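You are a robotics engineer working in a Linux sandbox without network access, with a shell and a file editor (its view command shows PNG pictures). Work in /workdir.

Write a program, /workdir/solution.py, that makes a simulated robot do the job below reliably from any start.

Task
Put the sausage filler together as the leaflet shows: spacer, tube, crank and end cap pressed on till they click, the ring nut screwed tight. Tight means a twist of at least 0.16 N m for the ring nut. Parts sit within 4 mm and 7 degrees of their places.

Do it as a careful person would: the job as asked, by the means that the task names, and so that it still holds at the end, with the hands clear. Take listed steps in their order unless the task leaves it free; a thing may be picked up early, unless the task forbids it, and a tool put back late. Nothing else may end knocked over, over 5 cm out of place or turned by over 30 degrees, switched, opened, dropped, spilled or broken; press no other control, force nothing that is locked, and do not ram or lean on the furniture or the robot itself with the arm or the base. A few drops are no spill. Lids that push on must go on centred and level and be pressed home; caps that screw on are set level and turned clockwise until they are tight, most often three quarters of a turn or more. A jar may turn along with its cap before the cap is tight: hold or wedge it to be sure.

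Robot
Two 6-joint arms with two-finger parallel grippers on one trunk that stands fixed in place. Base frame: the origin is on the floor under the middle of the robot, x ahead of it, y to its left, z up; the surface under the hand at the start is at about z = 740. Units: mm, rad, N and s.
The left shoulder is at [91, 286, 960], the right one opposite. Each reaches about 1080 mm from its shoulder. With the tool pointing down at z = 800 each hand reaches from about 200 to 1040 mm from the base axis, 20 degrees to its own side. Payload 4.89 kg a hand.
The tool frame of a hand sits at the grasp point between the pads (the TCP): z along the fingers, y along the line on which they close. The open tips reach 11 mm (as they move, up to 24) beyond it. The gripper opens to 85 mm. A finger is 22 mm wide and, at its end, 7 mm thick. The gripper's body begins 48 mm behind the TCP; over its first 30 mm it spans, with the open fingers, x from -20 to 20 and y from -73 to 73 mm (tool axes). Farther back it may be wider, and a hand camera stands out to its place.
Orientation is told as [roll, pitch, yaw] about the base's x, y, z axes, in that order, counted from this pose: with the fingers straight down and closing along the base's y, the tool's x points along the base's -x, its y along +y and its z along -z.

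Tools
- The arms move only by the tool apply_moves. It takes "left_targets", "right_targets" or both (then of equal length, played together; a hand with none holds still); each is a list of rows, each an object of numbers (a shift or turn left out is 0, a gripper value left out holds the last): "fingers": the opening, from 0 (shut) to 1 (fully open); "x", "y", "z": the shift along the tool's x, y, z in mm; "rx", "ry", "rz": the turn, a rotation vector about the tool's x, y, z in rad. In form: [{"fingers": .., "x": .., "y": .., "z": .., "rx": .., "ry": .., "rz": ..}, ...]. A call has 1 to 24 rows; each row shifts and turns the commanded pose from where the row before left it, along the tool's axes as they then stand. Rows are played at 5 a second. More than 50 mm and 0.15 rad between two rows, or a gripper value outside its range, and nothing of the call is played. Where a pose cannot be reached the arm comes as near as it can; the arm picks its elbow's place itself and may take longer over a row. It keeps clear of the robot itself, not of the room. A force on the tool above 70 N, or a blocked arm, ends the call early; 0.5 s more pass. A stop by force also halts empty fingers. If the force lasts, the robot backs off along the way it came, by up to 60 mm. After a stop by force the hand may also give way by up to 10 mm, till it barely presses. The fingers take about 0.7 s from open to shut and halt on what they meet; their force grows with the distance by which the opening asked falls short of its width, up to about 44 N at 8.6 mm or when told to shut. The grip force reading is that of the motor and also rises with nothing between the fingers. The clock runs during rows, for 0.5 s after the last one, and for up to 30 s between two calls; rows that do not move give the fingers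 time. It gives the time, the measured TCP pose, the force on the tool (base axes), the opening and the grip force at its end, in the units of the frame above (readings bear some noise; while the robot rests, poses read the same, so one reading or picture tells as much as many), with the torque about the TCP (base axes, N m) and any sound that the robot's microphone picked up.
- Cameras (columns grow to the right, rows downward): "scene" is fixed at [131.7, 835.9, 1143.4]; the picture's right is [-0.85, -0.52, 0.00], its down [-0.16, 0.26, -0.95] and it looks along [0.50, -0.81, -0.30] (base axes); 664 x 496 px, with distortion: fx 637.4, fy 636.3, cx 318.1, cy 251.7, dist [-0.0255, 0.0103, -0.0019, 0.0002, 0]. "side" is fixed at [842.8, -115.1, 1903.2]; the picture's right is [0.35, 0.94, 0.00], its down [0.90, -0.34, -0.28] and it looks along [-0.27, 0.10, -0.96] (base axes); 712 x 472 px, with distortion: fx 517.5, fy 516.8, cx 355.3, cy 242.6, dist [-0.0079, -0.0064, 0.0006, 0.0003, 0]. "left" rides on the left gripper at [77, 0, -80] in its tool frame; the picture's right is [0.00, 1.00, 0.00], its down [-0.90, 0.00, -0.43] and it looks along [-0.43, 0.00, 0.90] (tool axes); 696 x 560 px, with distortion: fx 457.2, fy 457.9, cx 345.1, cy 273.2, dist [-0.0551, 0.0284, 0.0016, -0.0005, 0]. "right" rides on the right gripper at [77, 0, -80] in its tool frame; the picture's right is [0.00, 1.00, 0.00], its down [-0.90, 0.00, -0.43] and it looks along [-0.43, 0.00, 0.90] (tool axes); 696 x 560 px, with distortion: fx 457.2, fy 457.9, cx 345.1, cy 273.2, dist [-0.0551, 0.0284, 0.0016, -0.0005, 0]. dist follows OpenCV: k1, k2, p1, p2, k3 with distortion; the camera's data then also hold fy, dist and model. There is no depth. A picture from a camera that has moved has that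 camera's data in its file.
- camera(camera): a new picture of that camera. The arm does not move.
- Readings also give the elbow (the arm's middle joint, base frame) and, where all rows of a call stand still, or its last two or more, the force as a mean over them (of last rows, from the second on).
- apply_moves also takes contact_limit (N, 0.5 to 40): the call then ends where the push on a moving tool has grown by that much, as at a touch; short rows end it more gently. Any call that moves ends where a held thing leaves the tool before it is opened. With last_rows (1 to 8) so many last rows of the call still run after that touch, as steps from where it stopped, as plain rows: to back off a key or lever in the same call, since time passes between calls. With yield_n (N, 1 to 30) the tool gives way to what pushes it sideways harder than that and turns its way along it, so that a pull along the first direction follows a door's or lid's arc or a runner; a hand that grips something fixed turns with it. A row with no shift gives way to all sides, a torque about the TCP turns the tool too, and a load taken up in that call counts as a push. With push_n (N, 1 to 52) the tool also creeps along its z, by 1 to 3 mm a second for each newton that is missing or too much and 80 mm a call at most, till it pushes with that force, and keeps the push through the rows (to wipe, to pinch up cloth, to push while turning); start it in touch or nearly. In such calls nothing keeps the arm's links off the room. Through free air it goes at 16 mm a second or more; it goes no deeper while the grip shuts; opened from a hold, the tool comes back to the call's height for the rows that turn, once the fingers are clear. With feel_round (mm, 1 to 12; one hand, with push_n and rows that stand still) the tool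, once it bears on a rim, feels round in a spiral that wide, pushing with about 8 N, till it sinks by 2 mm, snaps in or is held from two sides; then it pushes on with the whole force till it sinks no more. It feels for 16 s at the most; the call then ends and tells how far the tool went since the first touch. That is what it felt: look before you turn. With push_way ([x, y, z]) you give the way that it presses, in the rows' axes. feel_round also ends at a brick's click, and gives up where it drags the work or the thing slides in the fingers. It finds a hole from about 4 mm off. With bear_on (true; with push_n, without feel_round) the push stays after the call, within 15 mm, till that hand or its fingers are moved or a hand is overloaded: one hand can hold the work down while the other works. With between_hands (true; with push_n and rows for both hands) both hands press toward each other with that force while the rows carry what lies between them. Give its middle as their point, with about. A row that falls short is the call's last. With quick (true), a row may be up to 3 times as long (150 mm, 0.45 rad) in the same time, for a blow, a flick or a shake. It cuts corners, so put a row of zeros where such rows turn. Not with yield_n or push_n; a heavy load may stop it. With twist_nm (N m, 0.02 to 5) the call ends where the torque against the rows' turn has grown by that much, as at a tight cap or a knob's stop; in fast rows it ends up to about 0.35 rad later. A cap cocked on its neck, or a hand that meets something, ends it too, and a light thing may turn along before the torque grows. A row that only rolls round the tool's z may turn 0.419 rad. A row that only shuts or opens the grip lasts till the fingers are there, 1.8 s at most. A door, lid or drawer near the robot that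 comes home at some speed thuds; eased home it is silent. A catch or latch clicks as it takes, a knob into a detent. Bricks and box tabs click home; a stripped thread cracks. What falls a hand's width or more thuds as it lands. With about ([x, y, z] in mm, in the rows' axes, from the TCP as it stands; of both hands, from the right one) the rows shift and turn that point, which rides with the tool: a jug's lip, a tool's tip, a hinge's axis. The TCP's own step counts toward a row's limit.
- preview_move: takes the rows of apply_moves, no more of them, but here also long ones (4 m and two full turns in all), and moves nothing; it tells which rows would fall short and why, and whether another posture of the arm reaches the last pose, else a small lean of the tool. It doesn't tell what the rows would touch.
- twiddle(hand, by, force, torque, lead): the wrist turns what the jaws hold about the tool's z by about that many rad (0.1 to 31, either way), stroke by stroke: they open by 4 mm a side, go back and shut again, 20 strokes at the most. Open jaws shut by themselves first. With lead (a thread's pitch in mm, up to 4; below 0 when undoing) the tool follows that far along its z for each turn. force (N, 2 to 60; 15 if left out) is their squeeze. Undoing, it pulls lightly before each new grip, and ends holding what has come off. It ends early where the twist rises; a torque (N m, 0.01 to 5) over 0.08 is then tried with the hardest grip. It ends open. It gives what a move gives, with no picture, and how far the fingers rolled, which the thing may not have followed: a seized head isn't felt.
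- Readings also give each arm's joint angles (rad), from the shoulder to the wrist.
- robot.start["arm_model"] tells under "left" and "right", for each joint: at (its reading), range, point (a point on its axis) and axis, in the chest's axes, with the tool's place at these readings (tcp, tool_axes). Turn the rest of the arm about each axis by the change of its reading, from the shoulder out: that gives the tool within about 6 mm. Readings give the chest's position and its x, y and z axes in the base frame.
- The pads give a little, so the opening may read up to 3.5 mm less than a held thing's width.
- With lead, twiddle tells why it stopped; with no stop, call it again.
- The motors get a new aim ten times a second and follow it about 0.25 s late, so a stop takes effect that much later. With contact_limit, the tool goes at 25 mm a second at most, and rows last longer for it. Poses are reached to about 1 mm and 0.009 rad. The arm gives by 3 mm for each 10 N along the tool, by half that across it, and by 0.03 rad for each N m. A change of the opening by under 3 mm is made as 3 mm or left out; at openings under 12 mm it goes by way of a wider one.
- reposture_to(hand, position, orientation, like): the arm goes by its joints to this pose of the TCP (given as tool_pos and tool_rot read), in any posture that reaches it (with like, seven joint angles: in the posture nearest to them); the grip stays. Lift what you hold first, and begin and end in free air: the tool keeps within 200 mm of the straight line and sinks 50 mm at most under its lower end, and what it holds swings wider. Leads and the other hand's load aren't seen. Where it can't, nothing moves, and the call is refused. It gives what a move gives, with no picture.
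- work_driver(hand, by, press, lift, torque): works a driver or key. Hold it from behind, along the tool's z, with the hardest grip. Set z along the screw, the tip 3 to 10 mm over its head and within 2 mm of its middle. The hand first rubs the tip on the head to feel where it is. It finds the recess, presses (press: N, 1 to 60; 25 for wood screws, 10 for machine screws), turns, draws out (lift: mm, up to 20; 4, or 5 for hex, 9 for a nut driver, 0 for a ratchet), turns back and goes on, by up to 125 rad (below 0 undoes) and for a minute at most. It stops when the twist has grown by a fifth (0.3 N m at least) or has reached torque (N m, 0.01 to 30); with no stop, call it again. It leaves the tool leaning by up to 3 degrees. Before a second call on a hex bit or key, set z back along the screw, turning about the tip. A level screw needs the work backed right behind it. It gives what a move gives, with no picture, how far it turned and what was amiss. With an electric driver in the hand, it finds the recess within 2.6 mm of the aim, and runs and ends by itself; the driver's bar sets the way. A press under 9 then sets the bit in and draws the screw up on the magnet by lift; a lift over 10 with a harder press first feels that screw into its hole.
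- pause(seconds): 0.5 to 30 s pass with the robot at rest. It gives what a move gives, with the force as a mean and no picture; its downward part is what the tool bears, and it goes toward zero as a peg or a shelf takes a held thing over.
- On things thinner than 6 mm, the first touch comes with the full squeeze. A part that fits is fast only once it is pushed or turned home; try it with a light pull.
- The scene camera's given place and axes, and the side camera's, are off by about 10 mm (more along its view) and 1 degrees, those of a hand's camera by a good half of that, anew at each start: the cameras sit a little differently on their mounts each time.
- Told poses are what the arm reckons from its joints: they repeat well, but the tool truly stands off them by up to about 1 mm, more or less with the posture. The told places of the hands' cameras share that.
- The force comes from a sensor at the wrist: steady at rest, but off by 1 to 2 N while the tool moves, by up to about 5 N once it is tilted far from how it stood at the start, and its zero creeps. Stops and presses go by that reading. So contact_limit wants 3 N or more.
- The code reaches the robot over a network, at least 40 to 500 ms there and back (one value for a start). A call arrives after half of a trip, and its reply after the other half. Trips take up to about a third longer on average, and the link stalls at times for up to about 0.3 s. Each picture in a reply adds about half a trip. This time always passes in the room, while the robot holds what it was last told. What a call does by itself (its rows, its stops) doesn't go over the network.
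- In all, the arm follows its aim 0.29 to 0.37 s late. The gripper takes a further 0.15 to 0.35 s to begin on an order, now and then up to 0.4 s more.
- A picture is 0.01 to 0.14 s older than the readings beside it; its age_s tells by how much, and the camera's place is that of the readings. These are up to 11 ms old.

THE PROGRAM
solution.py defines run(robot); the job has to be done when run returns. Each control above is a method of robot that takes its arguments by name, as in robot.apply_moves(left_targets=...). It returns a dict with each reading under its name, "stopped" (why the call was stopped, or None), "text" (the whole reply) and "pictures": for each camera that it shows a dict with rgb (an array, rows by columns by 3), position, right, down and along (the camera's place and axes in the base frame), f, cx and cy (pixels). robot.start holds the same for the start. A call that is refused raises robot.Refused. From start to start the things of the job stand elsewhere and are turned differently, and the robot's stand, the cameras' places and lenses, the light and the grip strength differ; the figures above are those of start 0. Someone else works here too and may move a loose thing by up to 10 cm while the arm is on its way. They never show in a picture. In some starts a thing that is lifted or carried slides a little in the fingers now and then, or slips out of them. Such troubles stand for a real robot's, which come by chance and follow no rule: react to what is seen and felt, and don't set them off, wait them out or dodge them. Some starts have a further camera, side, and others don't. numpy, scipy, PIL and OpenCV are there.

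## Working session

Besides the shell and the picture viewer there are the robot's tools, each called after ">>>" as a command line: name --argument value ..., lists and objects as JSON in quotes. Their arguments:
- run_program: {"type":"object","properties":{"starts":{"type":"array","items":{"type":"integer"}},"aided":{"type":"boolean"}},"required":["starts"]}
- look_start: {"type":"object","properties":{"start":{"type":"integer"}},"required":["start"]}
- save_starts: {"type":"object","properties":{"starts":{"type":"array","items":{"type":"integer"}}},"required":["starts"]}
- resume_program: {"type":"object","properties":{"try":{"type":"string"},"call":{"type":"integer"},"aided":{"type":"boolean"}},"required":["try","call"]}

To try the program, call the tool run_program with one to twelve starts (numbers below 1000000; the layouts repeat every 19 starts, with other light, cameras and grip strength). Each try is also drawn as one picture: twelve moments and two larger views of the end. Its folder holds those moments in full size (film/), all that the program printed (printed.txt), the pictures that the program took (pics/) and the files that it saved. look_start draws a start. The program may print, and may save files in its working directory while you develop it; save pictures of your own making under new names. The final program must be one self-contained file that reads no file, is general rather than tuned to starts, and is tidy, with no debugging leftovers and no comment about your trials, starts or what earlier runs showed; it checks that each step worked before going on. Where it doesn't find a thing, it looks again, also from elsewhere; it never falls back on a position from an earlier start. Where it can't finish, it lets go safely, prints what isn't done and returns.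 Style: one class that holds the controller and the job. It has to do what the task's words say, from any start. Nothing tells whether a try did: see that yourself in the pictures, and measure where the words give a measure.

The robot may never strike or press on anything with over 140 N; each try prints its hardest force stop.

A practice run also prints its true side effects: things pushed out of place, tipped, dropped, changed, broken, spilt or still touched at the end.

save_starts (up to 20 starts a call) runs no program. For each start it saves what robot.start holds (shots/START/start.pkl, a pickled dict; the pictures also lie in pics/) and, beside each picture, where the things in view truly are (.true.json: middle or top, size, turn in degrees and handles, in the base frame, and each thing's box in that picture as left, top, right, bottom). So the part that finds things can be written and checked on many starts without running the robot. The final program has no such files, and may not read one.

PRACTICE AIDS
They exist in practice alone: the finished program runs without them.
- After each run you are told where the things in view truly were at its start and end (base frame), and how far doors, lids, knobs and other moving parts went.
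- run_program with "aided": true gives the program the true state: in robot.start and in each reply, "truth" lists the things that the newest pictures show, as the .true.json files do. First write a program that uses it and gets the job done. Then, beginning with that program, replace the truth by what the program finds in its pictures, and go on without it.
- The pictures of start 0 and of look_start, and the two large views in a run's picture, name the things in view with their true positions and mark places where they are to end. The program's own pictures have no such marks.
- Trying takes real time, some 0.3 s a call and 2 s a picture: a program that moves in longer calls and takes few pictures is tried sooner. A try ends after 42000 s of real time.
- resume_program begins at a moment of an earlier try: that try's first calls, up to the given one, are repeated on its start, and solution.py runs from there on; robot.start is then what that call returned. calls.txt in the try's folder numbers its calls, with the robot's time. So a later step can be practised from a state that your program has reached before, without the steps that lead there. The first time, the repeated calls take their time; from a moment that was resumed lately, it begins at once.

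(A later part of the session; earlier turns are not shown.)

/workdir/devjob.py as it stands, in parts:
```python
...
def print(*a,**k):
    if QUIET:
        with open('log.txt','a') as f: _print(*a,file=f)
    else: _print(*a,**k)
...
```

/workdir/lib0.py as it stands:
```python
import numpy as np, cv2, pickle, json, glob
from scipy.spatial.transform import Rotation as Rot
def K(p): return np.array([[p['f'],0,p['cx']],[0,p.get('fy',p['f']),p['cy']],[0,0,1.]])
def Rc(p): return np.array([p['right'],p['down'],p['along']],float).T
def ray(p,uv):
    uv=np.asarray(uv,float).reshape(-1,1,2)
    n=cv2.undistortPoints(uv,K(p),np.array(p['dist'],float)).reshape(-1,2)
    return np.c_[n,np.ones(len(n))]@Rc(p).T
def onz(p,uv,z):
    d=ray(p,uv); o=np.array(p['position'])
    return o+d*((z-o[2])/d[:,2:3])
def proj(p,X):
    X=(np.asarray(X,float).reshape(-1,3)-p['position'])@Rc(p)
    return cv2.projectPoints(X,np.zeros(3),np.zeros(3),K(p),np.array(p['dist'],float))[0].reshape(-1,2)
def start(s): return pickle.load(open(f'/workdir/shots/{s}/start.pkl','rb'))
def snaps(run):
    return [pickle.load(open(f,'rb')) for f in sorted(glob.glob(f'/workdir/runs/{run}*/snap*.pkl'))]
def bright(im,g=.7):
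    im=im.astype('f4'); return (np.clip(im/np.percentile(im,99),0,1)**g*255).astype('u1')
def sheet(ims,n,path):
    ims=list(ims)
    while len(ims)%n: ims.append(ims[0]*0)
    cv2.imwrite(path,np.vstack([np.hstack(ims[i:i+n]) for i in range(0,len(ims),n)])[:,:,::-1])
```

View /workdir/tmp/a.png

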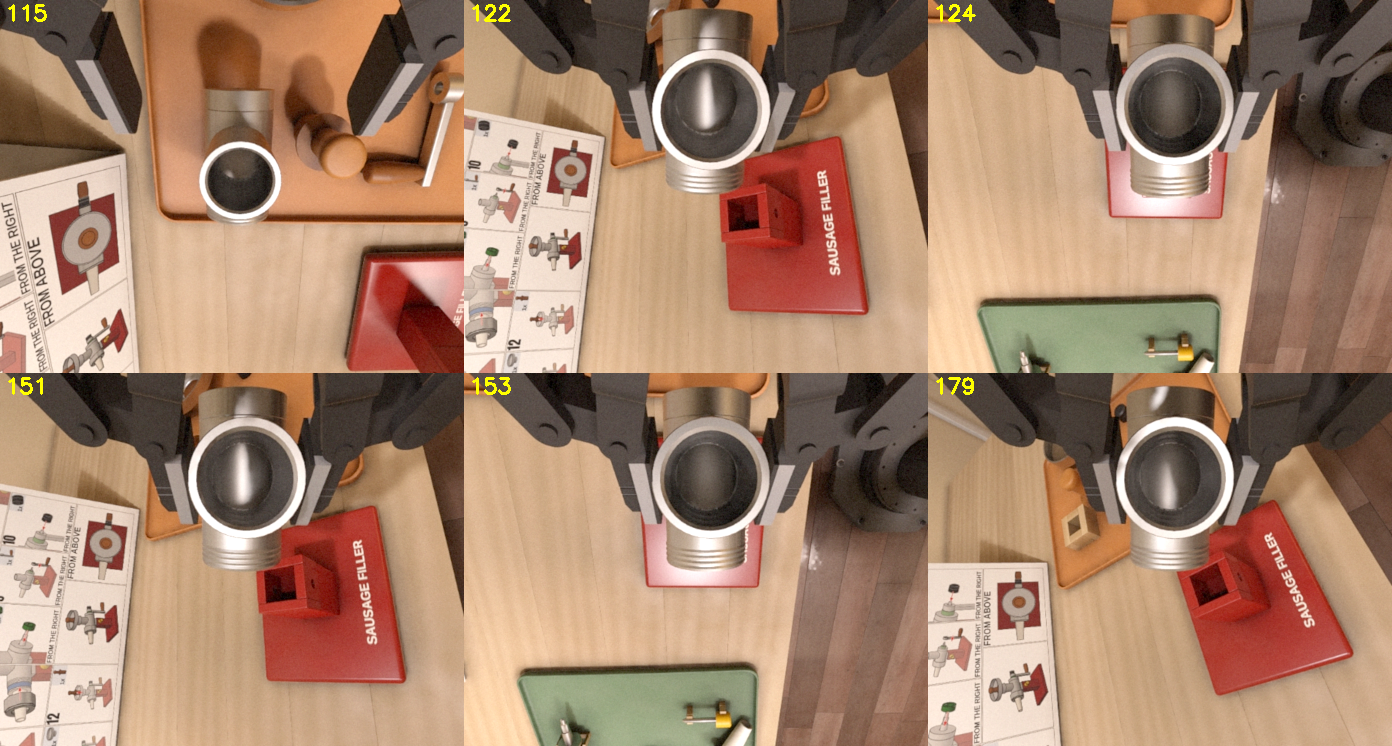

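```bash
cd /workdir && sed -n 262,640p src/d_job.py
```

```text
    def spot(self, name, views, corners, rests):
        """The poses between two corners of the table at which the views may show a thing, the likeliest first."""
        thing = THINGS[name]
        raised = self.floor(name, (*np.mean(corners, 0), TABLE)) == TABLE + PLATE
        known = self.things(name, *ROOM, *(self.fitted if name in self.fitted else ["stand"] * raised))
        chart = make_chart(views, *np.sort(corners, 0), known)
        tries = sorted((each for rest in rests for each in search(chart, thing, shift(z=PLATE * raised) @ rest)),
                       key=lambda each: -each[1])
        middles = np.array([moved(T, thing.middle) for T, _ in tries])
        worth = [score - 0.02 * np.sum(length(middles[:i] - middles[i]) < 30) for i, (_, score) in enumerate(tries)]
        spread, fits = (4, 4, 4, 1, 1, 2) if thing.radius > 100 else (3, 3, 2.5, 4, 4, 5), []
        for i in np.argsort(worth)[::-1][:3 + len(rests)][:18]:
            if worth[i] > max(worth) - 0.1 or len(rests) > 3:
                rise = self.floor(name, middles[i]) - TABLE - PLATE * raised
                fits.append(self.fit_on_table(name, shift(z=rise) @ tries[i][0], views, spread))
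        best = max(fits, key=lambda found: found.share).pose
        pivot = shift(*moved(best, thing.middle))
        for yaw in (0,) if thing.radius > 100 else (-6, 0, 6):
            fits.append(self.fit_on_table(name, pivot @ turn(EZ, yaw) @ inv(pivot) @ best, views, spread))
        return sorted(fits, key=lambda found: -found.share)

    def half(self, hand, name):
        """Two corners of the hand's side of the table."""
        near, far = (480, 1040) if name in TRAYS else self.bench()[0] + np.array([-195, 200])
        return (near, -160 * SIDES[hand]), (far, 680 * SIDES[hand])

    def find_laid_out(self, name, hand, views):
        """The fit for a thing that lies as it was laid out, or None."""
        if name in CRADLED:
            found = self.fit_on_table(name, self.cradle(name), views, (2, 2, 0.5, 0.5, 0.5, 2))
        else:
            found = self.spot(name, views, self.half(hand, name), THINGS[name].laid_out)[0]
        return found if found.share > SEEN - 0.1 * (name in CRADLED) else None

    def inspect(self, name, hand, roughs, tried):
        """Fits from close looks at the first three of the rough fits whose places have not been tried."""
        part, most, fits = PARTS[name], len(tried) + 3, []
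        for rough in roughs:
            middle = moved(rough.pose, part.middle)
            if len(tried) == most or rough.share < 0.3 or any(found.share > SURE for found in fits):
                break
            if all(length(middle - other) > 30 for other in tried):
                tried.append(middle)
                close = self.imagine(name, rough.pose, lambda: self.look_round(hand, middle, 4, 0.85))
                if len(close) > 1:
                    fits += self.spot(name, close, middle[:2] + [(-35, -35), (35, 35)], tumbles(part, 15))
                    fits.append(self.fit_on_table(name, rough.pose, close, (3, 3, 3, 4, 4, 4)))
        return fits

    def find_tumbled(self, name, hand, views, tried):
        """The fit for a part that may lie in any way on the hand's side or else on the stand's plate, or None."""
        def likelihood(found):
            as_laid_out = any(abs(rest[2, 2] - found.pose[2, 2]) < 0.1 for rest in part.laid_out)
            return found.share + 0.03 * as_laid_out

        part, fits = PARTS[name], []
        for tray in (tray for tray in TRAYS if TRAYS[tray].hand == hand):
            self.places[tray] = self.fit_on_table(tray, self.places[tray], views, (4, 4, 1, 0.3, 0.3, 1.5)).pose
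        for corners in (self.half(hand, name), self.places["stand"][:2, 3] + [(-85, -85), (85, 85)]):
            roughs = self.spot(name, views, corners, tumbles(part, 45 if part.period else 22.5))
            if name in CRADLED:
                roughs.append(self.fit_on_table(name, self.cradle(name), views, (3, 3, 1, 2, 2, 2)))
            fits += self.inspect(name, hand, sorted(roughs, key=likelihood, reverse=True), tried)
            if any(found.share > SURE for found in fits):
                break
        return max((found for found in fits if found.share > SEEN), key=likelihood, default=None)

    def find(self, name, known=None):
        """Finds a thing in the known surveys, or else in new ones. A doubtful find counts only if none is better."""
        first, finds, tried = THINGS[name].hand or "left", [], {hand: [] for hand in SIDES}
        for hand in (first, first, OTHER[first])[:3 if name in PARTS else 2]:
            views = known[hand] if known else self.survey(hand)
            for view in views:
                view.eye = view.told @ self.mounts[hand]
            orderly, known = known or name in (*TRAYS, "stand"), None
            found = (self.find_laid_out(name, hand, views) if orderly else
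                     self.find_tumbled(name, hand, views, tried[hand]))
            finds += [found] if found else []
            if found and (orderly or found.share > SURE):
                break
        if not finds:
            raise Trouble(f"the {name} is nowhere to be seen")
        T = max(finds, key=lambda found: found.share).pose
        if name == "stand" and name in self.places:
            T = T @ turn(EZ, 180 * (T[:, 0] @ self.places[name][:, 0] < 0))
            self.shift_filler(T @ inv(self.places[name]))
        self.places[name] = T
        self.astray.discard(name)

    def bench(self):
        """The point on the table midway between the trays."""
        return np.mean([self.places[name][:3, 3] for name in TRAYS], 0)

    def look_round(self, hand, point, count, scale=1.0):
        """Up to so many pictures of a point from different sides."""
        views = []
        for bearing, dip, distance in LOOKOUTS:
            eye = shift(*point) @ turn(EZ, bearing) @ turn(EY, dip) @ frame(EX, EZ) @ shift(z=-scale * distance)
            goal = eye @ inv(CAMERA)
            waypoints = len(views) < count and self.strain(hand, [goal], 85)[0] < 5 and self.route(hand, goal, 85)
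            if waypoints:
                self.move(hand, waypoints, 85)
                views.append(self.look(hand))
        return views

    def calibrate(self, hand):
        """Finds how the hand's camera sits on its mount, and where the stand is and which way its label faces."""
        self.park(OTHER[hand])
        stand, views = PARTS["stand"], self.look_round(hand, (*self.places["stand"][:2, 3], TABLE + 50), 6)
        mount, T, agreeing = find_mount(stand, self.places["stand"], views, self.mounts[hand])
        if agreeing < max(3, len(views) - 1):
            self.astray.add("stand")
            raise Trouble(f"the {hand} camera can't make out the stand")
        self.mounts[hand] = mount
        self.places["stand"] = max((T, T @ turn(EZ, 180)), key=lambda T: lettering(stand, T, LABEL, views))

    def take_stock(self):
        views = {hand: self.survey(hand) for hand in SIDES}
        for name in (*TRAYS, "stand"):
            self.find(name, views)
        self.places["leaflet"] = shift(max(self.places[name][0, 3] for name in TRAYS) + 205, 0, TABLE)
        for hand in ("right", "left"):
            self.calibrate(hand)
        for name in (*TRAYS, *CRADLED, "hopper", "spacer", "ring nut", "thrust collar", "end cap", "pusher", "tube",
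                     "crank"):
            self.find(name, views)
        del self.places["unseen"]

    def peek(self, hand, like, name, point, aside=False):
        """Takes a close picture of a point of a part, with the tool turned like the given pose or well aside of it."""
        swings = [(axis, degrees) for axis in (EX, EY, EX + EY, EX - EY) for degrees in (-50, -35, 35, 50)]
        load, opening = self.loads.get(hand), self.width(hand) if hand in self.loads else 85
        around = moved(self.places[name], PARTS[name].cloud)
        around = around[np.argsort(length(around - point))[:150:3]]
        screens = self.things(name, *ROOM)
        goals, costs = [], []
        for (axis, degrees), distance in itertools.product(swings if aside else [(EX, 0)], (180, 220, 270)):
            eye = pose(point, (like @ CAMERA)[:3, :3]) @ turn(axis, degrees) @ shift(z=-distance)
            goals.append(eye @ inv(CAMERA))
            blockers = [(PARTS[load.name], goals[-1] @ load.pose)] if load else []
            seen = in_sight(changed(self.lenses[hand], eye=eye), around, screens + blockers).mean()
            costs.append(3 * (1 - seen) + distance / 200 - abs(degrees) / 40 + 2 * max(eye[2, 2] + 0.5, 0))
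        costs = costs + self.strain(hand, goals, opening, load=load, room=6)
        for i in np.argsort(costs)[:3]:
            waypoints = costs[i] < np.inf and self.route(hand, goals[i], opening)
            if waypoints:
                self.move(hand, waypoints, None if load else 85)
                return [self.look(hand)]
        return []

    def sight_part(self, name, views):
        """Fits a part that lies about to close views of it."""
        found = self.fit_on_table(name, self.places[name], views, (3, 3, 1.5, 3, 3, 4))
        if found.least < SEEN - 0.1 or found.share < SEEN:
            self.astray.add(name)
            raise Trouble(f"the {name} is not where it was")
        self.places[name] = found.pose

    def shift_filler(self, change):
        for name in self.fitted:
            self.places[name] = change @ self.places[name]

    def sight_filler(self, views, base):
        """Fits the stand, or the barrel with what is fast on it, and moves all fitted parts along with it."""
        names = [name for name in self.fitted if name == base or base == "barrel" and PARTS[name].clicks]
        before = self.places[base]
        fast = {**PARTS, "crank": changed(PARTS["crank"], solids=PARTS["crank"].solids[:1])}    # its arm swings
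        thing = joined([(fast[name], inv(before) @ self.places[name]) for name in names])
        found = fit(thing, before, views, before, (3, 3, 1, 0.5, 0.5, 2), self.things(*names, *ROOM))
        if found.share < SEEN:
            self.astray.add("stand")
            raise Trouble(f"the {base} is not where it was")
        self.shift_filler(found.pose @ inv(before))

    def sight_load(self, hand, views):
        """Finds how the part sits in the fingers. From then on it hides from the views what is behind it."""
        load, tool = self.loads[hand], views[-1].told @ inv(self.cameras[hand])
        part = PARTS[load.name]
        pivot = pose(moved(tool @ load.pose, load.grip.point), tool[:3, :3])

        def near(T):
            return max((fit(part, T @ turn(EZ, roll), views[-1:], pivot, (1, 0.7, 1, 1.5, 3, 1.5))
                        for roll in (range(-15, 16, 5) if part.period else (0,))), key=lambda result: result.share)

        found = near(tool @ load.pose)
        downs = [(T @ inv(load.pose))[2, :3] * (-1, 0, -1) for T in (load.home, tool @ load.pose)]
        slips = [0 * EZ, *(far * unit(down) for far in (8, 16, 24) for down in downs)]
        for sag, slip in itertools.product((0, -12, 12, -24, 24), slips):
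            if found.share < SURE:
                guess = pivot @ turn(EY, sag) @ shift(*slip) @ inv(pivot) @ tool @ load.pose
                slid = fit(part, guess, views[-1:], pivot, (4, 0.7, 4, 2, 6, 2))
                found = near(slid.pose) if slid.share > found.share + 0.05 else found
        if found.share < SEEN - 0.1:
            raise Trouble(f"the {load.name} has shifted in the fingers")
        load.pose = inv(tool) @ found.pose
        for view in views:
            view.screens.append((part, view.told @ inv(self.cameras[hand]) @ load.pose))

    # ------------------------------------------------------------ taking and leaving

    def grip_strains(self, hand, name, T, grips):
        """How cramped each of the grips is for a part at pose T, on the way in and as the fingers shut."""
        costs = np.full(len(grips), np.inf)
        downward = [i for i, g in enumerate(grips) if T[2] @ g.tool[:, 2] < -0.3]
        for width, opening in {(grips[i].width, grips[i].opening) for i in downward}:
            some = [i for i in downward if (grips[i].width, grips[i].opening) == (width, opening)]
            poses = [T @ grips[i].tool @ shift(z=-back) for back in (0, 20, 70) for i in some]
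            costs[some] = self.imagine(name, T, lambda: self.strain(hand, poses, opening)).reshape(3, -1).sum(0)
            costs[some] += 0.2 * self.strain(hand, poses[:len(some)], width, [name], slack=1)
        return costs + [self.balked[id(each)] ** 2 for each in grips]

    def take(self, hand, name, chosen):
        """Looks at a part from two sides on the way to it, grips it and lifts it."""
        T = self.places[name]
        self.balked[id(chosen)] += 1
        views = self.peek(hand, T @ chosen.tool, name, moved(T, PARTS[name].middle), aside=True)
        if views:
            self.sight_part(name, views)
        above = self.places[name] @ chosen.tool @ shift(z=-50)
        self.fingers(hand, 85 if self.route(hand, above, 85) else chosen.opening)
        self.travel(hand, above)
        self.sight_part(name, [*views, self.look(hand)])
        goal = self.places[name] @ chosen.tool
        self.move(hand, [goal @ shift(z=-40)], chosen.opening, then=STILL)
        short = 0
        if self.move(hand, [goal], stride=4.5, contact_limit=7):
            short = (inv(self.tool(hand)) @ goal)[2, 3] + 1
            goal = goal @ shift(z=-short)
            self.move(hand, [goal])
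        if short < 5:
            self.fingers(hand, 0)
        if abs(self.width(hand) - chosen.width) > min(4.5, 0.7 * chosen.width):
            self.fingers(hand, chosen.opening)
            self.move(hand, [goal @ shift(z=-50)], stride=15)
            self.astray.update([name], (other for other in self.loose() if short and length(
                moved(self.places[other], PARTS[other].middle) - goal[:3, 3]) < 110))
            raise Trouble(f"the fingers did not get round the {name}")
        T = self.places.pop(name)
        self.balked.clear()
        self.loads[hand] = Data(name=name, grip=chosen, pose=inv(goal) @ T, home=T, offers=0)
        self.lift(hand, goal)

    def lift(self, hand, start):
        """Raises the load, or, if something is above it, draws it out the way the hand came."""
        load = self.loads[hand]
        height = PARTS[load.name].lift
        path = along_path(start, [shift(z=height) @ start], 12)
        if self.strain(hand, path, load.grip.width, TRAYS, load, slack=2).sum() == np.inf:
            path = along_path(start, [shift(z=4) @ start, shift(z=8) @ start @ shift(z=-1.5 * height)], 12)
        self.move(hand, path)

    def release(self, hand):
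        load = self.loads.pop(hand)
        self.places[load.name] = self.tool(hand) @ load.pose
        self.fingers(hand, load.grip.opening)
        self.move(hand, [self.tool(hand) @ shift(z=-45)], stride=20)

    def set_down(self, hand, T):
        """Carries the load to a pose on the table or a tray, and leaves it there."""
        name, goal = self.loads[hand].name, T @ inv(self.loads[hand].pose)
        height = min(PARTS[name].lift, 35)
        self.travel(hand, shift(z=height) @ goal)
        self.settle(hand, shift(z=height) @ goal)
        if not self.feel(hand, (6 - height) * EZ, 4.5):
            self.feel(hand, -13 * EZ, 1.5, 4)
        self.release(hand)
        self.places[name] = T

    def put_back(self, which=lambda load: True):
        """Puts what the hands still hold back where they took it."""
        for hand, load in list(self.loads.items()):
            if which(load):
                self.set_down(hand, load.home)

    def let_go(self):
        """Lowers what the hands still hold till it rests on something, and leaves it there."""
        for hand in list(self.loads):
            with contextlib.suppress(Trouble, self.robot.Refused):
                self.feel(hand, (TABLE - self.tool(hand)[2, 3]) * EZ, 4.5)
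                self.release(hand)

    def free_spots(self, name):
        """A few places on and beside a part's tray that are far from all other things."""
        centre = next(self.places[tray][:2, 3] for tray in TRAYS if TRAYS[tray].hand == PARTS[name].hand)
        grid = centre + np.stack(np.meshgrid(np.arange(-130, 131, 20), np.arange(-200, 201, 20), indexing="ij"), -1)
        taken = np.vstack([moved(T, thing.cloud)[:, :2] for thing, T in self.things(name, *ROOM)])
        room = np.minimum(cKDTree(taken).query(grid)[0], 100) - 0.05 * length(grid - (650, centre[1]))
        return [grid[i, j] for i, j in peaks(room, 5, 2)]

    def fetch_strains(self, name, T):
        part = PARTS[name]
        costs = self.grip_strains(part.hand, name, T, part.grips)
        return costs + self.grip_strains(part.hand, name, self.seat(name), part.grips) if part.period else costs

    def awkwardness(self, name, T):
        """How much it takes to get a part from pose T into one of its grips; some 200 for each time it is laid anew."""
        part = PARTS[name]
        cost = self.fetch_strains(name, T).min()
        if cost == np.inf:
            detours = [200 * (1 + handle.rank) for handle in part.handles]
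            cost = np.min(self.grip_strains(part.hand, name, T, part.handles) + detours)
        return min(cost, 2000)

    def imagine(self, name, T, cost):
        """What the cost would be if a part were at another pose."""
        places, self.places = self.places, {**self.places, name: T}
        try:
            return cost()
        finally:
            self.places = places

    def layings(self, hand, name, hindrance):
        """The ways for a hand to lay a part down on a free spot: each a cost, a handle and the part's new pose."""
        part, kinds = PARTS[name], {}
        now = self.grip_strains(hand, name, self.places[name], part.handles)
        for i in np.argsort(now)[:np.sum(now < np.inf)]:
            kinds.setdefault(part.handles[i].level.tobytes(), (now[i], part.handles[i]))
        levelled = [changed(handle, tool=handle.level) for _, handle in kinds.values()]
        for spot, rest, yaw in itertools.product(self.free_spots(name), part.rests, range(0, 360, 30)):
            T = shift(*spot, self.floor(name, (*spot, TABLE))) @ turn(EZ, yaw) @ rest
            costs = self.grip_strains(hand, name, shift(z=1) @ T, levelled)
            if np.any(costs < np.inf) and not self.crowded(name, shift(z=1) @ T):
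                later = self.awkwardness(name, T) + self.imagine(name, T, hindrance)
                for cost, (first, handle) in zip(costs, kinds.values()):
                    yield first + cost + later, handle, T @ handle.level @ inv(handle.tool)

    def lay_anew(self, name, hindrance=lambda: 0):
        """Lays a part down where it hinders little, if possible so that it can then be taken as it must."""
        for hand in (PARTS[name].hand, OTHER[PARTS[name].hand]):
            self.park(OTHER[hand])
            cost, handle, T = min(self.layings(hand, name, hindrance), key=lambda way: way[0], default=(np.inf, 0, 0))
            if cost < np.inf:
                self.take(hand, name, handle)
                self.set_down(hand, T)
                return
        self.astray.add(name)
        raise Trouble(f"there is no way to take the {name}")

    def make_room(self, cost, keep=None):
        """If a move is very costly only for a loose part in its way, lays that part aside. Tells whether it did."""
        now = min(cost(), 2000)
        costs = {name: self.imagine(name, SAME, cost) for name in self.loose() if name != keep and now > 200}
        if not costs or min(costs.values()) > now - 150:
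            return False
        self.lay_anew(min(costs, key=costs.get), cost)
        return True

    def fetch(self, name):
        part = PARTS[name]
        for _ in range(5):
            self.park(OTHER[part.hand])
            costs = self.fetch_strains(name, self.places[name])
            if costs.min() < np.inf:
                return self.take(part.hand, name, part.grips[np.argmin(costs)])
            if not self.make_room(lambda: self.awkwardness(name, self.places[name]), name):
                self.lay_anew(name)
        raise Trouble(f"the {name} can't be taken as it has to be")

    # ------------------------------------------------------------ putting on

    def seat(self, name):
        if name in ("barrel", "lock pin"):
            return self.places["stand"] @ ON_STAND @ PARTS[name].seat
        return self.places["barrel"] @ PARTS[name].seat

    def way(self, name):
        return -self.seat(name)[:3, 2]

    def gap(self, name):
        """How far a part is from its seat."""
        hand = PARTS[name].hand
        T = self.places[name] if name in self.places else self.tool(hand) @ self.loads[hand].pose
        return (inv(self.seat(name)) @ T)[2, 3]

    def offer(self, name):
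        """Brings the held part in line with its seat, a little short of it."""
        part = PARTS[name]
        hand, load = part.hand, self.loads[part.hand]
```

```bash
cd /workdir && ls runs | tail -30; sed -n 85,128p runs/074_start135/calls.txt | cut -c1-260; cat runs/074_start135/printed.txt; cat tmp/launch.py; cat devtools.py
```

```text
069_start115
069_start116
069_start117
069_start118
069_start119
069_start120
069_start121
069_start122
070_start116
071_start116
072_start116
072_start119
072_start121
072_start123
073_start124
073_start125
073_start126
073_start127
073_start128
073_start129
073_start130
073_start131
074_start132
074_start133
074_start134
074_start135
074_start136
074_start137
074_start138
074_start139
85 173.8 s camera
86 176.3 s apply_moves
87 176.4 s camera
88 183.6 s apply_moves
89 183.7 s camera
90 185.0 s apply_moves
91 187.7 s apply_moves
92 187.8 s camera
93 189.6 s apply_moves
94 192.2 s apply_moves
95 194.6 s apply_moves
96 196.5 s apply_moves
97 199.4 s apply_moves
98 199.5 s camera
99 202.3 s apply_moves
100 202.4 s camera
101 204.8 s apply_moves
102 206.4 s apply_moves
103 208.1 s apply_moves
104 209.2 s apply_moves
105 210.8 s apply_moves
106 211.9 s apply_moves
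107 213.4 s apply_moves
108 214.5 s apply_moves
109 216.0 s apply_moves
110 217.2 s apply_moves
111 218.7 s apply_moves
112 219.8 s apply_moves
113 221.4 s apply_moves
114 222.7 s apply_moves
115 224.2 s apply_moves
116 225.6 s apply_moves
117 227.1 s apply_moves
118 228.4 s apply_moves
119 229.9 s apply_moves
120 231.3 s apply_moves
121 232.7 s apply_moves
122 233.8 s apply_moves
123 236.9 s apply_moves
124 237.0 s camera
125 239.8 s apply_moves
126 239.9 s camera
127 242.3 s apply_moves
128 243.8 s apply_moves
Trouble: the barrel does not go on.
Trouble: the barrel does not go on.
Trouble: the barrel does not go on.
Trouble: the barrel does not go on.
Trouble: the barrel does not go on.
Trouble: the barrel does not go on.
Not done: barrel, lock pin, auger, spacer, tube, ring nut, thrust collar, crank, end cap, hopper, pusher.
import sys; sys.path.insert(0,'/workdir')
from devjob import *
def run(robot): Dev(robot).run()
from devjob import *
import json
def picture(run,n):
    f=glob.glob('/workdir/runs/%s*/pics/%03d_*.png'%(run,n))[0]
    p=json.load(open(f[:-4]+'.json')); p['rgb']=cv2.imread(f)[:,:,::-1]; p['hand']=f.split('_')[-1][:-4]; return p
def state(run,tag): return pickle.load(open(glob.glob('/workdir/runs/%s*/state_%s.pkl'%(run,tag))[0],'rb'))
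def show(ims,n=3,path='/workdir/tmp/a.png'):
    ims=list(ims)
    while len(ims)%n: ims.append(ims[0]*0)
    cv2.imwrite(path,np.vstack([np.hstack(ims[i:i+n]) for i in range(0,len(ims),n)])[:,:,::-1])
@functools.cache
def numbering(run):
    d=glob.glob('/workdir/runs/%s*'%run)[0]
    ns=sorted(n for n in (int(os.path.basename(f).split('_')[0]) for f in glob.glob(d+'/pics/*.png')) if n)
    return dict(zip([int(l.split()[0]) for l in open(d+'/calls.txt') if 'camera' in l],ns))
def picture_at(run,call): return picture(run,numbering(run)[call])
```

```bash
cd /workdir && cat src/c_models.py
```

```text
# ---------------------------------------------------------------- the robot's body

SIDES = {"left": 1, "right": -1}
DOWN = frame(-EZ, EY)
CAMERA = frame((-0.43, 0, 0.903), (-1, 0, 0), (77, 0, -80))
GIVE = np.array([0.15, 0.15, 0.3])    # mm per N along the tool's axes


def tip_reach(opening):
    """How far the fingertips stand out beyond the tool's origin."""
    return np.interp(opening, (0, 25, 45, 60, 72, 85), (24.1, 23.9, 21.7, 19.1, 15.8, 10.7))


def hand_shape(opening):
    half, tip = opening / 2, tip_reach(opening)
    solids = [block((-21, 21), (-39, 39), (-85, -47)), lathe([(0, -270), (41, -270), (41, -84), (0, -84)])]
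    for s in (-1, 1):
        solids += [block((-12, 12), (s * (half - 1), s * (half + 8)), (tip - 39, tip + 1)),
                   block((-15, 15), (s * (half + 2), s * (half + 18)), (tip - 50, tip - 8)),
                   block((-20, 20), (s * (0.5 * half + 7), s * (0.45 * half + 55)), (tip - 100, tip - 43))]
    return shape(solids)


def hand_balls(opening):
    """Balls (x, y, z, radius) that fill the hand, in the tool's frame."""
    half, tip = opening / 2, tip_reach(opening)
    balls = [(0, -18, -68, 22), (0, 18, -68, 22), (0, 0, -105, 45), (0, 0, -150, 44), (0, 0, -195, 44),
             (-40, 0, -103, 25), (55, 0, -105, 18), (83, 0, -92, 27)]
    for s in (-1, 1):
        balls += [(x, s * (half + 3.2), tip - z, 3.1) for x in (-8, -2.7, 2.7, 8) for z in (3, 8, 14, 21, 29)]
        balls += [(x, s * (half + 10), tip - z, 7) for x in (-6, 6) for z in (17, 30, 44)]
        balls += [(x, s * (0.47 * half + y), tip - z, 11) for x in (-9, 9) for y in (20, 43) for z in (54, 76)]
    return np.array(balls)


def posture(hand, poses, path=False):
    """For tool poses: how far the arm is from its limits (above zero is inside), and balls that fill its wrist.

    On a path the wrist has to roll from each pose to the next, and a limit that is passed at its start may stay so.
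    """
    side = SIDES[hand]
    x, y, z, place = np.moveaxis(np.asarray(poses)[:, :3], 2, 0)
    wrist = place - 242 * z
    out = wrist - (60, 420 * side, 960)
    pan = np.arctan2(out[:, 1], out[:, 0]) + side * np.arcsin(np.minimum(134 / length(out[:, :2]), 1))
    across = np.c_[-np.sin(pan), np.cos(pan), 0 * pan]
    link = np.cross(z, across)
    bend, link = length(link), unit(link)
    stretch = length(out - 100 * link + 134 * side * across)
    roll = np.arctan2(np.sum(y * link, 1), -np.sum(x * link, 1))
    margins = np.c_[(805 - stretch) / 60, (stretch - 190) / 40, (wrist[:, 0] - 355) / 20, (bend - 0.3) / 0.1,
                    (2.94 - np.abs(np.unwrap(roll) if path else roll)) / 0.25]
    margins -= path * np.minimum(margins[0], 0) * (margins < 0)
    centres = [wrist + 15 * link, *(wrist - 100 * link + side * k * across for k in (-10, 65, 140))]
    return margins, np.stack([np.c_[centre, np.full(len(centre), 68)] for centre in centres], 1)


# ---------------------------------------------------------------- the parts

TRAY_FLOOR = 4
PLATE = 17    # the height of the stand's plate
AXIAL = frame(EX, EY)


def grip(lean, z, width, pad, spare=14, turns=range(0, 360, 15), at=SAME):
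    """A way to take a part across the z of `at`, turned about it by any of the turns.

    The hand leans from that axis toward its x, the camera trailing. The axis' point z lies on a point of the pads:
    pad tells how far that is from their middle and from their tips.
    """
    lean = np.radians(lean)
    tool = frame((-np.sin(lean), 0, -np.cos(lean)), EY, (0, 0, z)) @ shift(-pad[0], 0, pad[1] - tip_reach(width))
    return [Data(tool=at @ turn(EZ, a) @ tool, unturned=at @ tool, point=moved(at, (0, 0, z)), way=-at[:3, 2],
                 width=width, opening=width + spare) for a in turns]


def across(z, width, depth, leans=(90, 60), **options):
    """Grips round the point z of a part's axis, with the hand leaning toward either end."""
    return [g for flip in (0, 180) for lean in leans
            for g in grip(lean, 0, width, (0, depth), at=shift(z=z) @ turn(EX, flip), **options)]


def squat(height, width):
    """Grips on a short round part, whichever way up it is."""
    inset = max(0, 26 - width) + 1
    return [*across(height / 2, width, 5, (90,)),
            *(g for at in (SAME, shift(z=height) @ turn(EX, 180))
              for g in (*grip(0, 2, width, (0, 0), at=at), *grip(30, 2, width, CORNER, at=at),
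                        *grip(60, 1.5 + inset, width, (inset - 11, 0), at=at)))]


def part(solids, hull=(), hand=None, seat=SAME, entry=0, stop=0, snug=7.5, clicks=False, grips=(), handles=(),
         shoves=(), lift=45, rests=(SAME,), laid_out=1, period=0, tint=None):
    """A part of the filler, in a frame in which it goes on along -z.

    seat is its pose in the barrel's frame, entry how far from there it first meets the others, and stop how near the
    fingers can bring it; within snug of that, it is past every rim. It is put on with one of its grips and pushed
    further with one of its shoves; its handles only serve to lay it down anew. lift is how far it is raised before it
    is carried. The rests are its ways to lie, the handiest first; it is laid out on one of the first laid_out of them.
    period is the turn about z after which it is the same again (0 for a round part). A tint weighs the logs of red,
    green and blue, and tells what their sum should be at least.
    """
    thing = shape(solids, hull)
    rests = [grounded(thing, T) for T in rests]
    handles = [*handles, *grips]
    for handle in handles:
        handle.level = handle.tool if period else handle.unturned
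        balls = hand_balls(handle.opening)
        handle.rank = min([len(rests)] + [i for i, T in enumerate(rests) if T[2] @ handle.level[:, 2] < -0.3
                                          and np.all(moved(T @ handle.level, balls[:, :3])[:, 2] > balls[:, 3] - 1)])
    return Data(**vars(thing), hand=hand, seat=seat, entry=entry, stop=stop, snug=snug, clicks=clicks, grips=grips,
                handles=handles, shoves=shoves, lift=lift, rests=rests, laid_out=rests[:laid_out], period=period,
                tint=tint)


def grounded(thing, T):
    """The pose T, shifted so that the thing stands over the origin."""
    return shift(*-moved(T, thing.middle)[:2], -moved(T, thing.cloud)[:, 2].min()) @ T


def tumbles(thing, step):
    """A part's rests, and all the ways in which it may lean on something, some degrees apart."""
    return [*thing.rests, *(grounded(thing, turn(EY, -tilt) @ turn(EZ, roll)) for tilt in np.arange(0, 181, step)
                            for roll in np.arange(0, thing.period or 1, step / max(np.sin(np.radians(tilt)), 0.01)))]


def tray(hand, cradles):
    rims = [*(block((162.5 * s, 164.6 * s), (-115, 115), (4, 12)) for s in (-1, 1)),
            *(block((-145, 145), (132.3 * s, 134.6 * s), (4, 12)) for s in (-1, 1))]
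    return part(rims, [block((-163, 163), (-133, 133), (0, TRAY_FLOOR)), *cradles], hand, period=40)


def at_front(x):
    return frame(-EX, EY, (x, 0, 0))


def at_rear(x):
    return frame(EX, -EY, (x, 0, 0))


CORNER = (-11, 0)
ON_STAND = shift(4, 0, 128.5)    # the barrel's frame, seen from the stand
LABEL = [(x, -44, 14) for x in range(-45, 45)]
NECK = shift(x=4)
PITCH = 2.5
HANDLE = shift(x=73)
LYING = turn(EY, -90)
ANY_WAY_UP = [SAME, LYING, turn(EY, 180)]
PARTS = {
    "stand": part(
        [block((-79.8, 79.8), (-64.8, 64.8), (6.9, 13.7)), block((-20, 20), (-20, 20), (13.7, 70)),
         *(block((12.7 * s, 20 * s), (-20, 20), (70, 100)) for s in (-1, 1)),
         *(block((-12.7, 12.7), (12.7 * s, 20 * s), (70, 100)) for s in (-1, 1)),
         *(ring(3.5, frame(EY, EZ, (0, 20.03 * s, 84))) for s in (-1, 1))],
        hull=[block((-76, 76), (-61, 61), (0, 7))], seat=inv(ON_STAND), lift=12, period=180, tint=(1, -1, 0, 0.6),
        grips=[g for lean in (0, 20) for g in grip(lean, 78, 40, (0, 18), 30, range(0, 360, 90))]),
    "barrel": part(
        [lathe([(17.6, -44), (22.5, -44), (23, -42), (23, 32.4), (23, 44), (6.5, 44), (6.5, 32.4), (17.6, 32.4)],
               AXIAL, soft=(2,)),
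         lathe([(16, 10), (20, 10), (20, 69.5), (17, 69.5), (16, 68.5)], NECK),
         block((-22, 14), (-16, 16), (-28.5, -22)), block((-16, 8), (-12, 12), (-54, -28.5))],
        hull=[block((-14, 6), (-10, 10), (-56.5, -54))], hand="right", entry=28, lift=70, period=360,
        rests=[turn(EX, -92.5), turn(EY, 90), turn(EX, 92.5), LYING],
        grips=[g for lean in (0, 15, 30, 47, 60) for g in grip(lean, 50, 40, (0, 15), 24, range(0, 360, 30), NECK)],
        handles=[g for lean in (90, 55) for g in grip(lean, 38, 45, (0, 8), 16, range(0, 360, 30), at_front(0))],
        shoves=grip(44, 0, 22, CORNER, at=at_rear(44))),
    "lock pin": part(
        [lathe([(0, 0), (1.2, 0), (3, 4), (3, 46), (10, 46), (10, 64), (8, 66), (0, 66)], soft=(2,))],
        hand="left", seat=frame(-EY, -EX, (-4, 26, -44.5)), entry=46, rests=[LYING, turn(EY, 180)],
        grips=grip(60, 50.6, 20, (11, 6), 12), handles=[*across(56, 20, 4, (90,)), *across(30, 6, 2, (55,))],
        stop=20, shoves=grip(60, 69, 0, (-8, 3), 0)),
    "auger": part(
        [lathe([(0, 0), (3, 0), (3, 9), (4.4, 9), (4.4, 23), (6, 23), (6, 47), (16.5, 47), (16.5, 50), (9, 50),
                (9, 115.3), (4, 115.3), (4, 128), (0, 128)])],
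        hull=[lathe([(0, 50.5), (17, 50.5), (17, 114), (0, 114)])],
        hand="left", seat=at_front(79), entry=123, rests=[LYING],
        grips=grip(90, 87, 34, (0, 8), 16, range(0, 360, 10)),
        handles=[*across(64, 34, 6, (90, 60)), *across(100, 34, 6, (90, 60))], stop=51,
        shoves=grip(90, 128, 0, (-11, 7), 0)),
    "spacer": part(
        [lathe([(14.5, 0), (17.2, 0), (17.2, 6), (22.5, 6), (22.5, 16), (15.3, 16), (14.5, 15.2)]),
         lathe([(5.4, 0), (7.7, 0), (7.7, 6.4), (5.4, 6.4)])],
        hand="left", seat=at_front(-38.3), entry=11, snug=6.6, clicks=True, rests=ANY_WAY_UP,
        grips=grip(44, 6.3, 45, CORNER), handles=squat(16, 45), shoves=grip(44, 16, 30, CORNER), tint=(-1, 0, 1, 0)),
    "tube": part(
        [lathe([(11, 0), (14, 0), (14, 8.4), (22.5, 8.4), (22.5, 10.7), (13.7, 10.7), (9.5, 76), (7.3, 76)])],
        hand="left", seat=at_front(-46.3), entry=9, clicks=True, rests=[SAME, turn(EY, -101)],
        grips=[*grip(90, 27, 25.5, (0, 8), 14, range(0, 360, 10)), *grip(44, 14, 26.5, CORNER)],
        handles=[*across(27, 25.5, 8, (90,)), *across(45, 23.5, 6, (90, 60, 40))], laid_out=2,
        shoves=grip(44, 10.7, 32, CORNER)),
    "ring nut": part(
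        [lathe([(16.6, 26), (27.7, 26), (27.7, 30), (16.6, 30)]), ring(23.4, shift(z=-0.1)), ring(28.8, shift(z=-0.1))],
        hull=[lathe([(23.5, 0), (30, 0), (30, 28), (23.5, 28)])],
        hand="left", seat=at_front(-32.5), entry=90, snug=11, rests=ANY_WAY_UP,
        grips=grip(45, 4, 58.5, CORNER, 17), handles=squat(30, 58.5)),
    "thrust collar": part(
        [lathe([(6.9, 0.8), (7.7, 0), (13, 0), (13, 11), (7.7, 11), (6.9, 10.2)])],
        hand="right", seat=at_rear(44), entry=35, rests=ANY_WAY_UP, grips=grip(44, 1.3, 26, CORNER),
        handles=squat(11, 26), tint=(-1, 1, 0, 0)),
    "crank": part(
        [lathe([(5.1, 0), (12, 0), (12, 13.5), (5.1, 13.5)]), block((10, 84), (-6, 6), (1, 9)),
         lathe([(0, 9), (6.7, 9), (10.4, 41), (9.1, 57), (7, 60), (0, 60)], HANDLE, soft=(2, 3, 4))],
        hand="right", seat=at_rear(55.5) @ turn(EZ, 180), entry=24, period=360, clicks=True, laid_out=3,
        rests=[SAME, turn(EY, 3.5) @ turn(EX, 86), turn(EY, 3.5) @ turn(EX, -86)],
        grips=grip(44, 1.8, 24, CORNER, 14, (150, 165, 180, 195, 210)),
        handles=[*(g for lean in (35, 45, 55, 65, 90, -90) for side in (90, 270)
                   for g in grip(lean, 40, 21, (5, 5), 14, range(side - 20, side + 21, 10), HANDLE)),
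                 *(g for roll, width in ((0, 12), (90, 8), (180, 12), (270, 8)) for lean in (0, 25)
                   for g in grip(lean, 0, width, (0, 2), 14, (0, 180), shift(40, 0, 5) @ turn(EX, roll)))]),
    "end cap": part(
        [lathe([(0, 9), (3.8, 9), (3.8, 0), (11, 0), (11, 16), (9, 18), (0, 18)])],
        hand="right", seat=at_rear(70), entry=9, snug=5.8, clicks=True, rests=ANY_WAY_UP,
        grips=grip(44, 3, 22, CORNER), handles=squat(18, 22), shoves=grip(44, 18, 0, CORNER),
        tint=(-0.33, -0.33, -0.33, -4.3)),
    "hopper": part(
        [lathe([(20.5, 0), (23.5, 0), (23.5, 18), (52.2, 30), (52.2, 48), (49.6, 48), (49.6, 32), (25.6, 21),
                (17, 21), (16, 20), (16, 18), (20.5, 18)])],
        hand="right", seat=NECK @ shift(z=51.5), entry=18, rests=[SAME, turn(EY, -46), LYING, turn(EY, 180)],
        grips=[g for a in range(0, 360, 15) for side in (-1, 1) for lean in (0, 20)
               for g in grip(lean, 41, 3.5, (0, 6), 20, (0,), turn(EZ, a) @ shift(y=50.5 * side))],
        handles=grip(60, -17, 47, CORNER, at=turn(EX, 180))),
    "pusher": part(
        [lathe([(0, 0), (14, 0), (15, 2), (15, 44), (21, 44), (21, 49), (11, 49), (11, 77), (14, 82), (14, 89),
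                (11, 91), (0, 91)], soft=(1, 2, 7, 8, 9, 10))],
        hand="right", seat=NECK @ shift(z=29.5), entry=43, rests=[SAME, turn(EY, -82)],
        grips=[*(g for lean in (0, 20) for g in grip(lean, 85, 28, (0, 12), 20, range(0, 360, 30))),
               *grip(55, 85, 28, (0, 6), 16)],
        handles=[*across(25, 30, 6), *across(85, 28, 6, (90,))]),
}
CRADLED = {
    "lock pin": ("green tray", shift(-60, -60, 23) @ LYING),
    "auger": ("green tray", shift(104.5, -73, 27) @ turn(EZ, -90) @ LYING),
    "barrel": ("orange tray", shift(90, 56, 61.5) @ turn(EZ, -89)),
}
TRAYS = {
    "green tray": tray("left", [block((-22, 0), (-half, half), (z - 4, z + 4), CRADLED[name][1]) for name, half, z in (
        ("lock pin", 14.4, 56.4), ("lock pin", 7.4, 10.3), ("auger", 21.7, 56.8), ("auger", 21.7, 104.7))]),
    "orange tray": tray("right", [block((-29, 21), (-25, 25), (-60, -31), CRADLED["barrel"][1])]),
}
THINGS = {
    **PARTS, **TRAYS,
    "table": shape([block((0, 1600), (-1000, 1000), (-60, 0))]),
    "leaflet": shape([block((0, 200), (-600, 600), (0, 330), turn(EY, 30))]),    # all the room that it may take
    "unseen": shape([block((300, 1200), (-800, 800), (0, 135))]),               # where parts not yet found may be
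}
ROOM = ("table", "leaflet", "unseen")
```

```bash
cd /workdir && cat devjob.py; cat > solution.py <<'EOF'
import numpy as np
def run(robot):
    r = robot.pause(seconds=0.5)
    print(r["text"][:1500])
    for cam in ("right","scene"):
        c = robot.camera(camera=cam)
        for t in c.get("truth", []):
            print(cam, t if any(k in str(t.get("name")) for k in ("barrel","stand")) else t.get("name"))
EOF
```

```text
"""Dev harness round job.py: logging, truth, debug overlays, state for resume."""
import sys, os, pickle, time, glob
sys.path.insert(0,'/workdir')
import job
from job import *
from lib0 import bright
import builtins
_print=builtins.print
QUIET=os.path.basename(os.getcwd())!='workdir'
def print(*a,**k):
    if QUIET:
        with open('log.txt','a') as f: _print(*a,file=f)
    else: _print(*a,**k)
np.set_printoptions(precision=2,suppress=True,linewidth=170)
NAMES={'filler stand':'stand','filler barrel':'barrel','feed auger':'auger','feed hopper':'hopper','meat pusher':'pusher','star spacer':'spacer','sausage tube':'tube','hand crank':'crank'}
class Wrap:
    def __init__(s,r):
        s.r=r; s.start=r.start; s.Refused=r.Refused; s.n=0; s.truth={}; s.note(r.start); s.loud=False; s.npic=0
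    def note(s,r):
        for t in r.get('truth') or []: s.truth[NAMES.get(t['name'],t['name'])]=t
    def __getattr__(s,k):
        def f(**a):
            r=getattr(s.r,k)(**a); s.n+=1; s.note(r)
            if k=='camera': s.npic+=1
            extra={q:v for q,v in r.items() if not q.startswith(('left','right','chest')) and q not in('t','text','pictures','truth','stopped','taken') and not q.startswith(('stopped','stops so','a touch'))}
            odd=[l for l in r['text'].split('\n') if not l.startswith(('left','right','chest','t:','stopped in row','stops so','heard','a touch'))]
            if odd and k!='camera': extra['TEXT']=odd
            if k!='camera' and (s.loud or r['stopped'] or extra or 'last_rows' in a):
                for h in SIDES:
                    if h+'_targets' in a or a.get('hand')==h:
                        print('  #%d t%.1f'%(s.n,r['t']),h[0],len(a.get(h+'_targets',())),{q:v for q,v in a.items() if 'targets' not in q and q!='push_way'} or '',r[h+'_tool_pos'],'F',r.get(h+'_mean force',r[h+'_wrist_force']),'T',r[h+'_torque'],'w',r[h+'_gripper_width'],(r['stopped'] or '').split('; the commanded')[0].replace('the force on the tool changed by as much as was asked','CONTACT'),extra or '')
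            return r
        return f
def overlay(v,items,size=420,pad=14):
    uv=[project(v,moved(T,edges(s,T,v,scr,1.5)[0])) for s,T,scr in items]; a=np.vstack(uv)
    if not len(a): return cv2.resize(bright(v.image)[::-1,::-1],(size,size))
    c=(a.max(0)+a.min(0))/2; r=(a.max(0)-a.min(0)).max()/2+pad
    k=size/2/r; A=np.array([[-k,0,size/2+k*c[0]],[0,-k,size/2+k*c[1]]])
    im=cv2.warpAffine(bright(v.image),A,(size,size),flags=cv2.INTER_CUBIC)
    for p in uv[0]@A[:,:2].T+A[:,2]: cv2.circle(im,tuple(np.round(p*16).astype(int)),10,(0,255,255),-1,cv2.LINE_AA,4)
    return im
_fit=job.fit; NF=[0]
def name_of(thing): return next((n for n,p in THINGS.items() if p is thing),'filler')
def logged_fit(thing,guess,views,pivot,spread,screens=(),**k):
    t0=time.time(); f=_fit(thing,guess,views,pivot,spread,screens,**k); T,share=f.pose,f.share; n=name_of(thing)
    d=untwist(inv(pivot)@T@inv(guess)@pivot); NF[0]+=1
    print('  fit%03d'%NF[0],n,'share %.2f'%share,'d',d[:3],np.degrees(d[3:]),'mid',moved(T,thing.middle),'swell %.3f'%(np.linalg.norm(f.swollen[:3,0])-1),'%.1fs'%(time.time()-t0))
    if os.path.basename(os.getcwd())!='workdir':
        im=overlay(views[-1],[(thing,T,screens)])
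        if len(views)>1: im[-150:,:150]=overlay(views[0],[(thing,T,screens)],150)
        cv2.putText(im,'%d %s %.2f'%(NF[0],n,share),(4,16),0,.55,(255,255,0),2)
        cv2.imwrite('fit%03d.jpg'%NF[0],im[:,:,::-1])
    return f
job.fit=logged_fit
def true_pose(n,t):
    c=np.array(t['centre'],float); yaw=t['yaw']
    if n=='barrel': return shift(c[0],c[1],t['foot_top_z'][1]-69.5)@turn(EZ,yaw)
    if n=='auger': return shift(*c)@turn(EZ,yaw-90)@LYING@shift(z=-64)
    if n=='lock pin': return shift(*c)@turn(EZ,yaw+90)@LYING@shift(z=-33)
    T=shift(c[0],c[1],t['foot_top_z'][0])@turn(EZ,yaw)
    return T@shift(-36) if n=='crank' else T
KEYS=('mounts','zero','places','loads','fitted','astray','clicked','catches','surveys','bias','aims','cameras')
LOGGED=('survey','find','calibrate','take','release','set_down','find_tumbled','lay_anew','fetch','offer','slide','touch','shove','squeeze','press_crank','press_cap','hold_auger','screw','regrip','confirm','set_stand','put_on','park')
class Dev(FillerJob):
    def __init__(s,robot):
        w=Wrap(robot)
        if not {'left','right'}<=set(w.start.get('pictures') or {}):
            w.start={**pickle.load(open('/workdir/shots/0/start.pkl','rb')),**{k:v for k,v in w.start.items() if k!='pictures'}}
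        super().__init__(w); s.stop_after=None; s.spots=[]
    def save(s,tag):
        d={k:getattr(s,k) for k in KEYS}; d['n']=s.robot.n; d['truth']=s.robot.truth; d['reply']={k:v for k,v in s.reply.items() if k!='pictures'}
        pickle.dump(d,open('state_%s.pkl'%tag.replace(' ','_'),'wb')); print('== saved',tag,'call',s.robot.n,'t',s.reply['t'])
    def load(s,run,tag):
        d=pickle.load(open(glob.glob('/workdir/runs/%s*/state_%s.pkl'%(run,tag.replace(' ','_')))[0],'rb'))
        for k in KEYS: setattr(s,k,d.get(k,getattr(s,k)))
        s.robot.n=d['n']; s.robot.truth=d['truth']
        s.reply=s.robot.pause(seconds=.5)
    def look(s,hand):
        v=super().look(hand); v.rec=dict(n=s.robot.n,hand=hand,tools={h:s.tool(h) for h in SIDES},widths={h:s.width(h) for h in SIDES},mount=s.mounts[hand]); return v
    def spot(s,name,views,corners,rests):
        t0=time.time(); loud=len(rests)<4
        if not loud: job.fit=_fit
        try: r=super().spot(name,views,corners,rests)
        finally: job.fit=logged_fit
        if not loud:
            s.spots.append(dict(name=name,recs=[v.rec for v in views],corners=corners,places=dict(s.places),fitted=list(s.fitted),truth=s.robot.truth.get(name),best=r[0].pose))
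            pickle.dump(s.spots,open('spots.pkl','wb'))
            print('  spot%d'%(len(s.spots)-1),name,' '.join('%.2f(%.0f,%.0f,%.0f t%.0f)'%(f.share,*moved(f.pose,THINGS[name].middle),angle(f.pose[:3,2],EZ)) for f in r[:5]),'%.0fs'%(time.time()-t0))
        return r
    def tell(s,*names):
        for n in names:
            t=s.robot.truth.get(n)
            if t: print('  truth',n,t['centre'],'yaw',t['yaw'],'tilt',t['tilt'],t['foot_top_z'])
    def persist(s,step,*a):
        tag=a[0] if a and step.__name__=='put_on' else step.__name__
        ok=super().persist(step,*a)
        if tag!='park': s.save(tag)
        if tag==s.stop_after: raise Done
        return ok
    def go_on(s,after):
        names=list(PARTS); names=names[names.index(after)+1:]
        for n in names:
            if not s.persist(s.put_on,n): job.print('Not done',n); break
        for h in SIDES: s.persist(s.park,h)
class Done(Exception): pass
def _logged(name):
    f=getattr(FillerJob,name)
    def g(s,*a,**k):
        if name!='park': print('#%d t%.0f'%(s.robot.n,s.reply['t']),name.upper(),*[x for x in a if isinstance(x,(str,int,float))])
        r=f(s,*a,**k)
        if name=='find' and a[0] in s.places: print('  found',a[0],moved(s.places[a[0]],THINGS[a[0]].middle),'z',s.places[a[0]][:3,2]); s.tell(a[0])
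        if name=='take': print('  width',s.width(a[0]))
        if name in('slide','shove'): print('  gap %.1f'%s.gap(a[0]))
        if name in('touch','hold_auger'): print('  went %.1f'%r)
        return r
    g.__name__=name
    return g
for _n in LOGGED: setattr(Dev,_n,_logged(_n))
def both(*a):
    _print(*a)
    if QUIET: print('!!',*a)
job.print=both if not os.path.exists("/workdir/HUSH") else (lambda *a: print("!!",*a))
```

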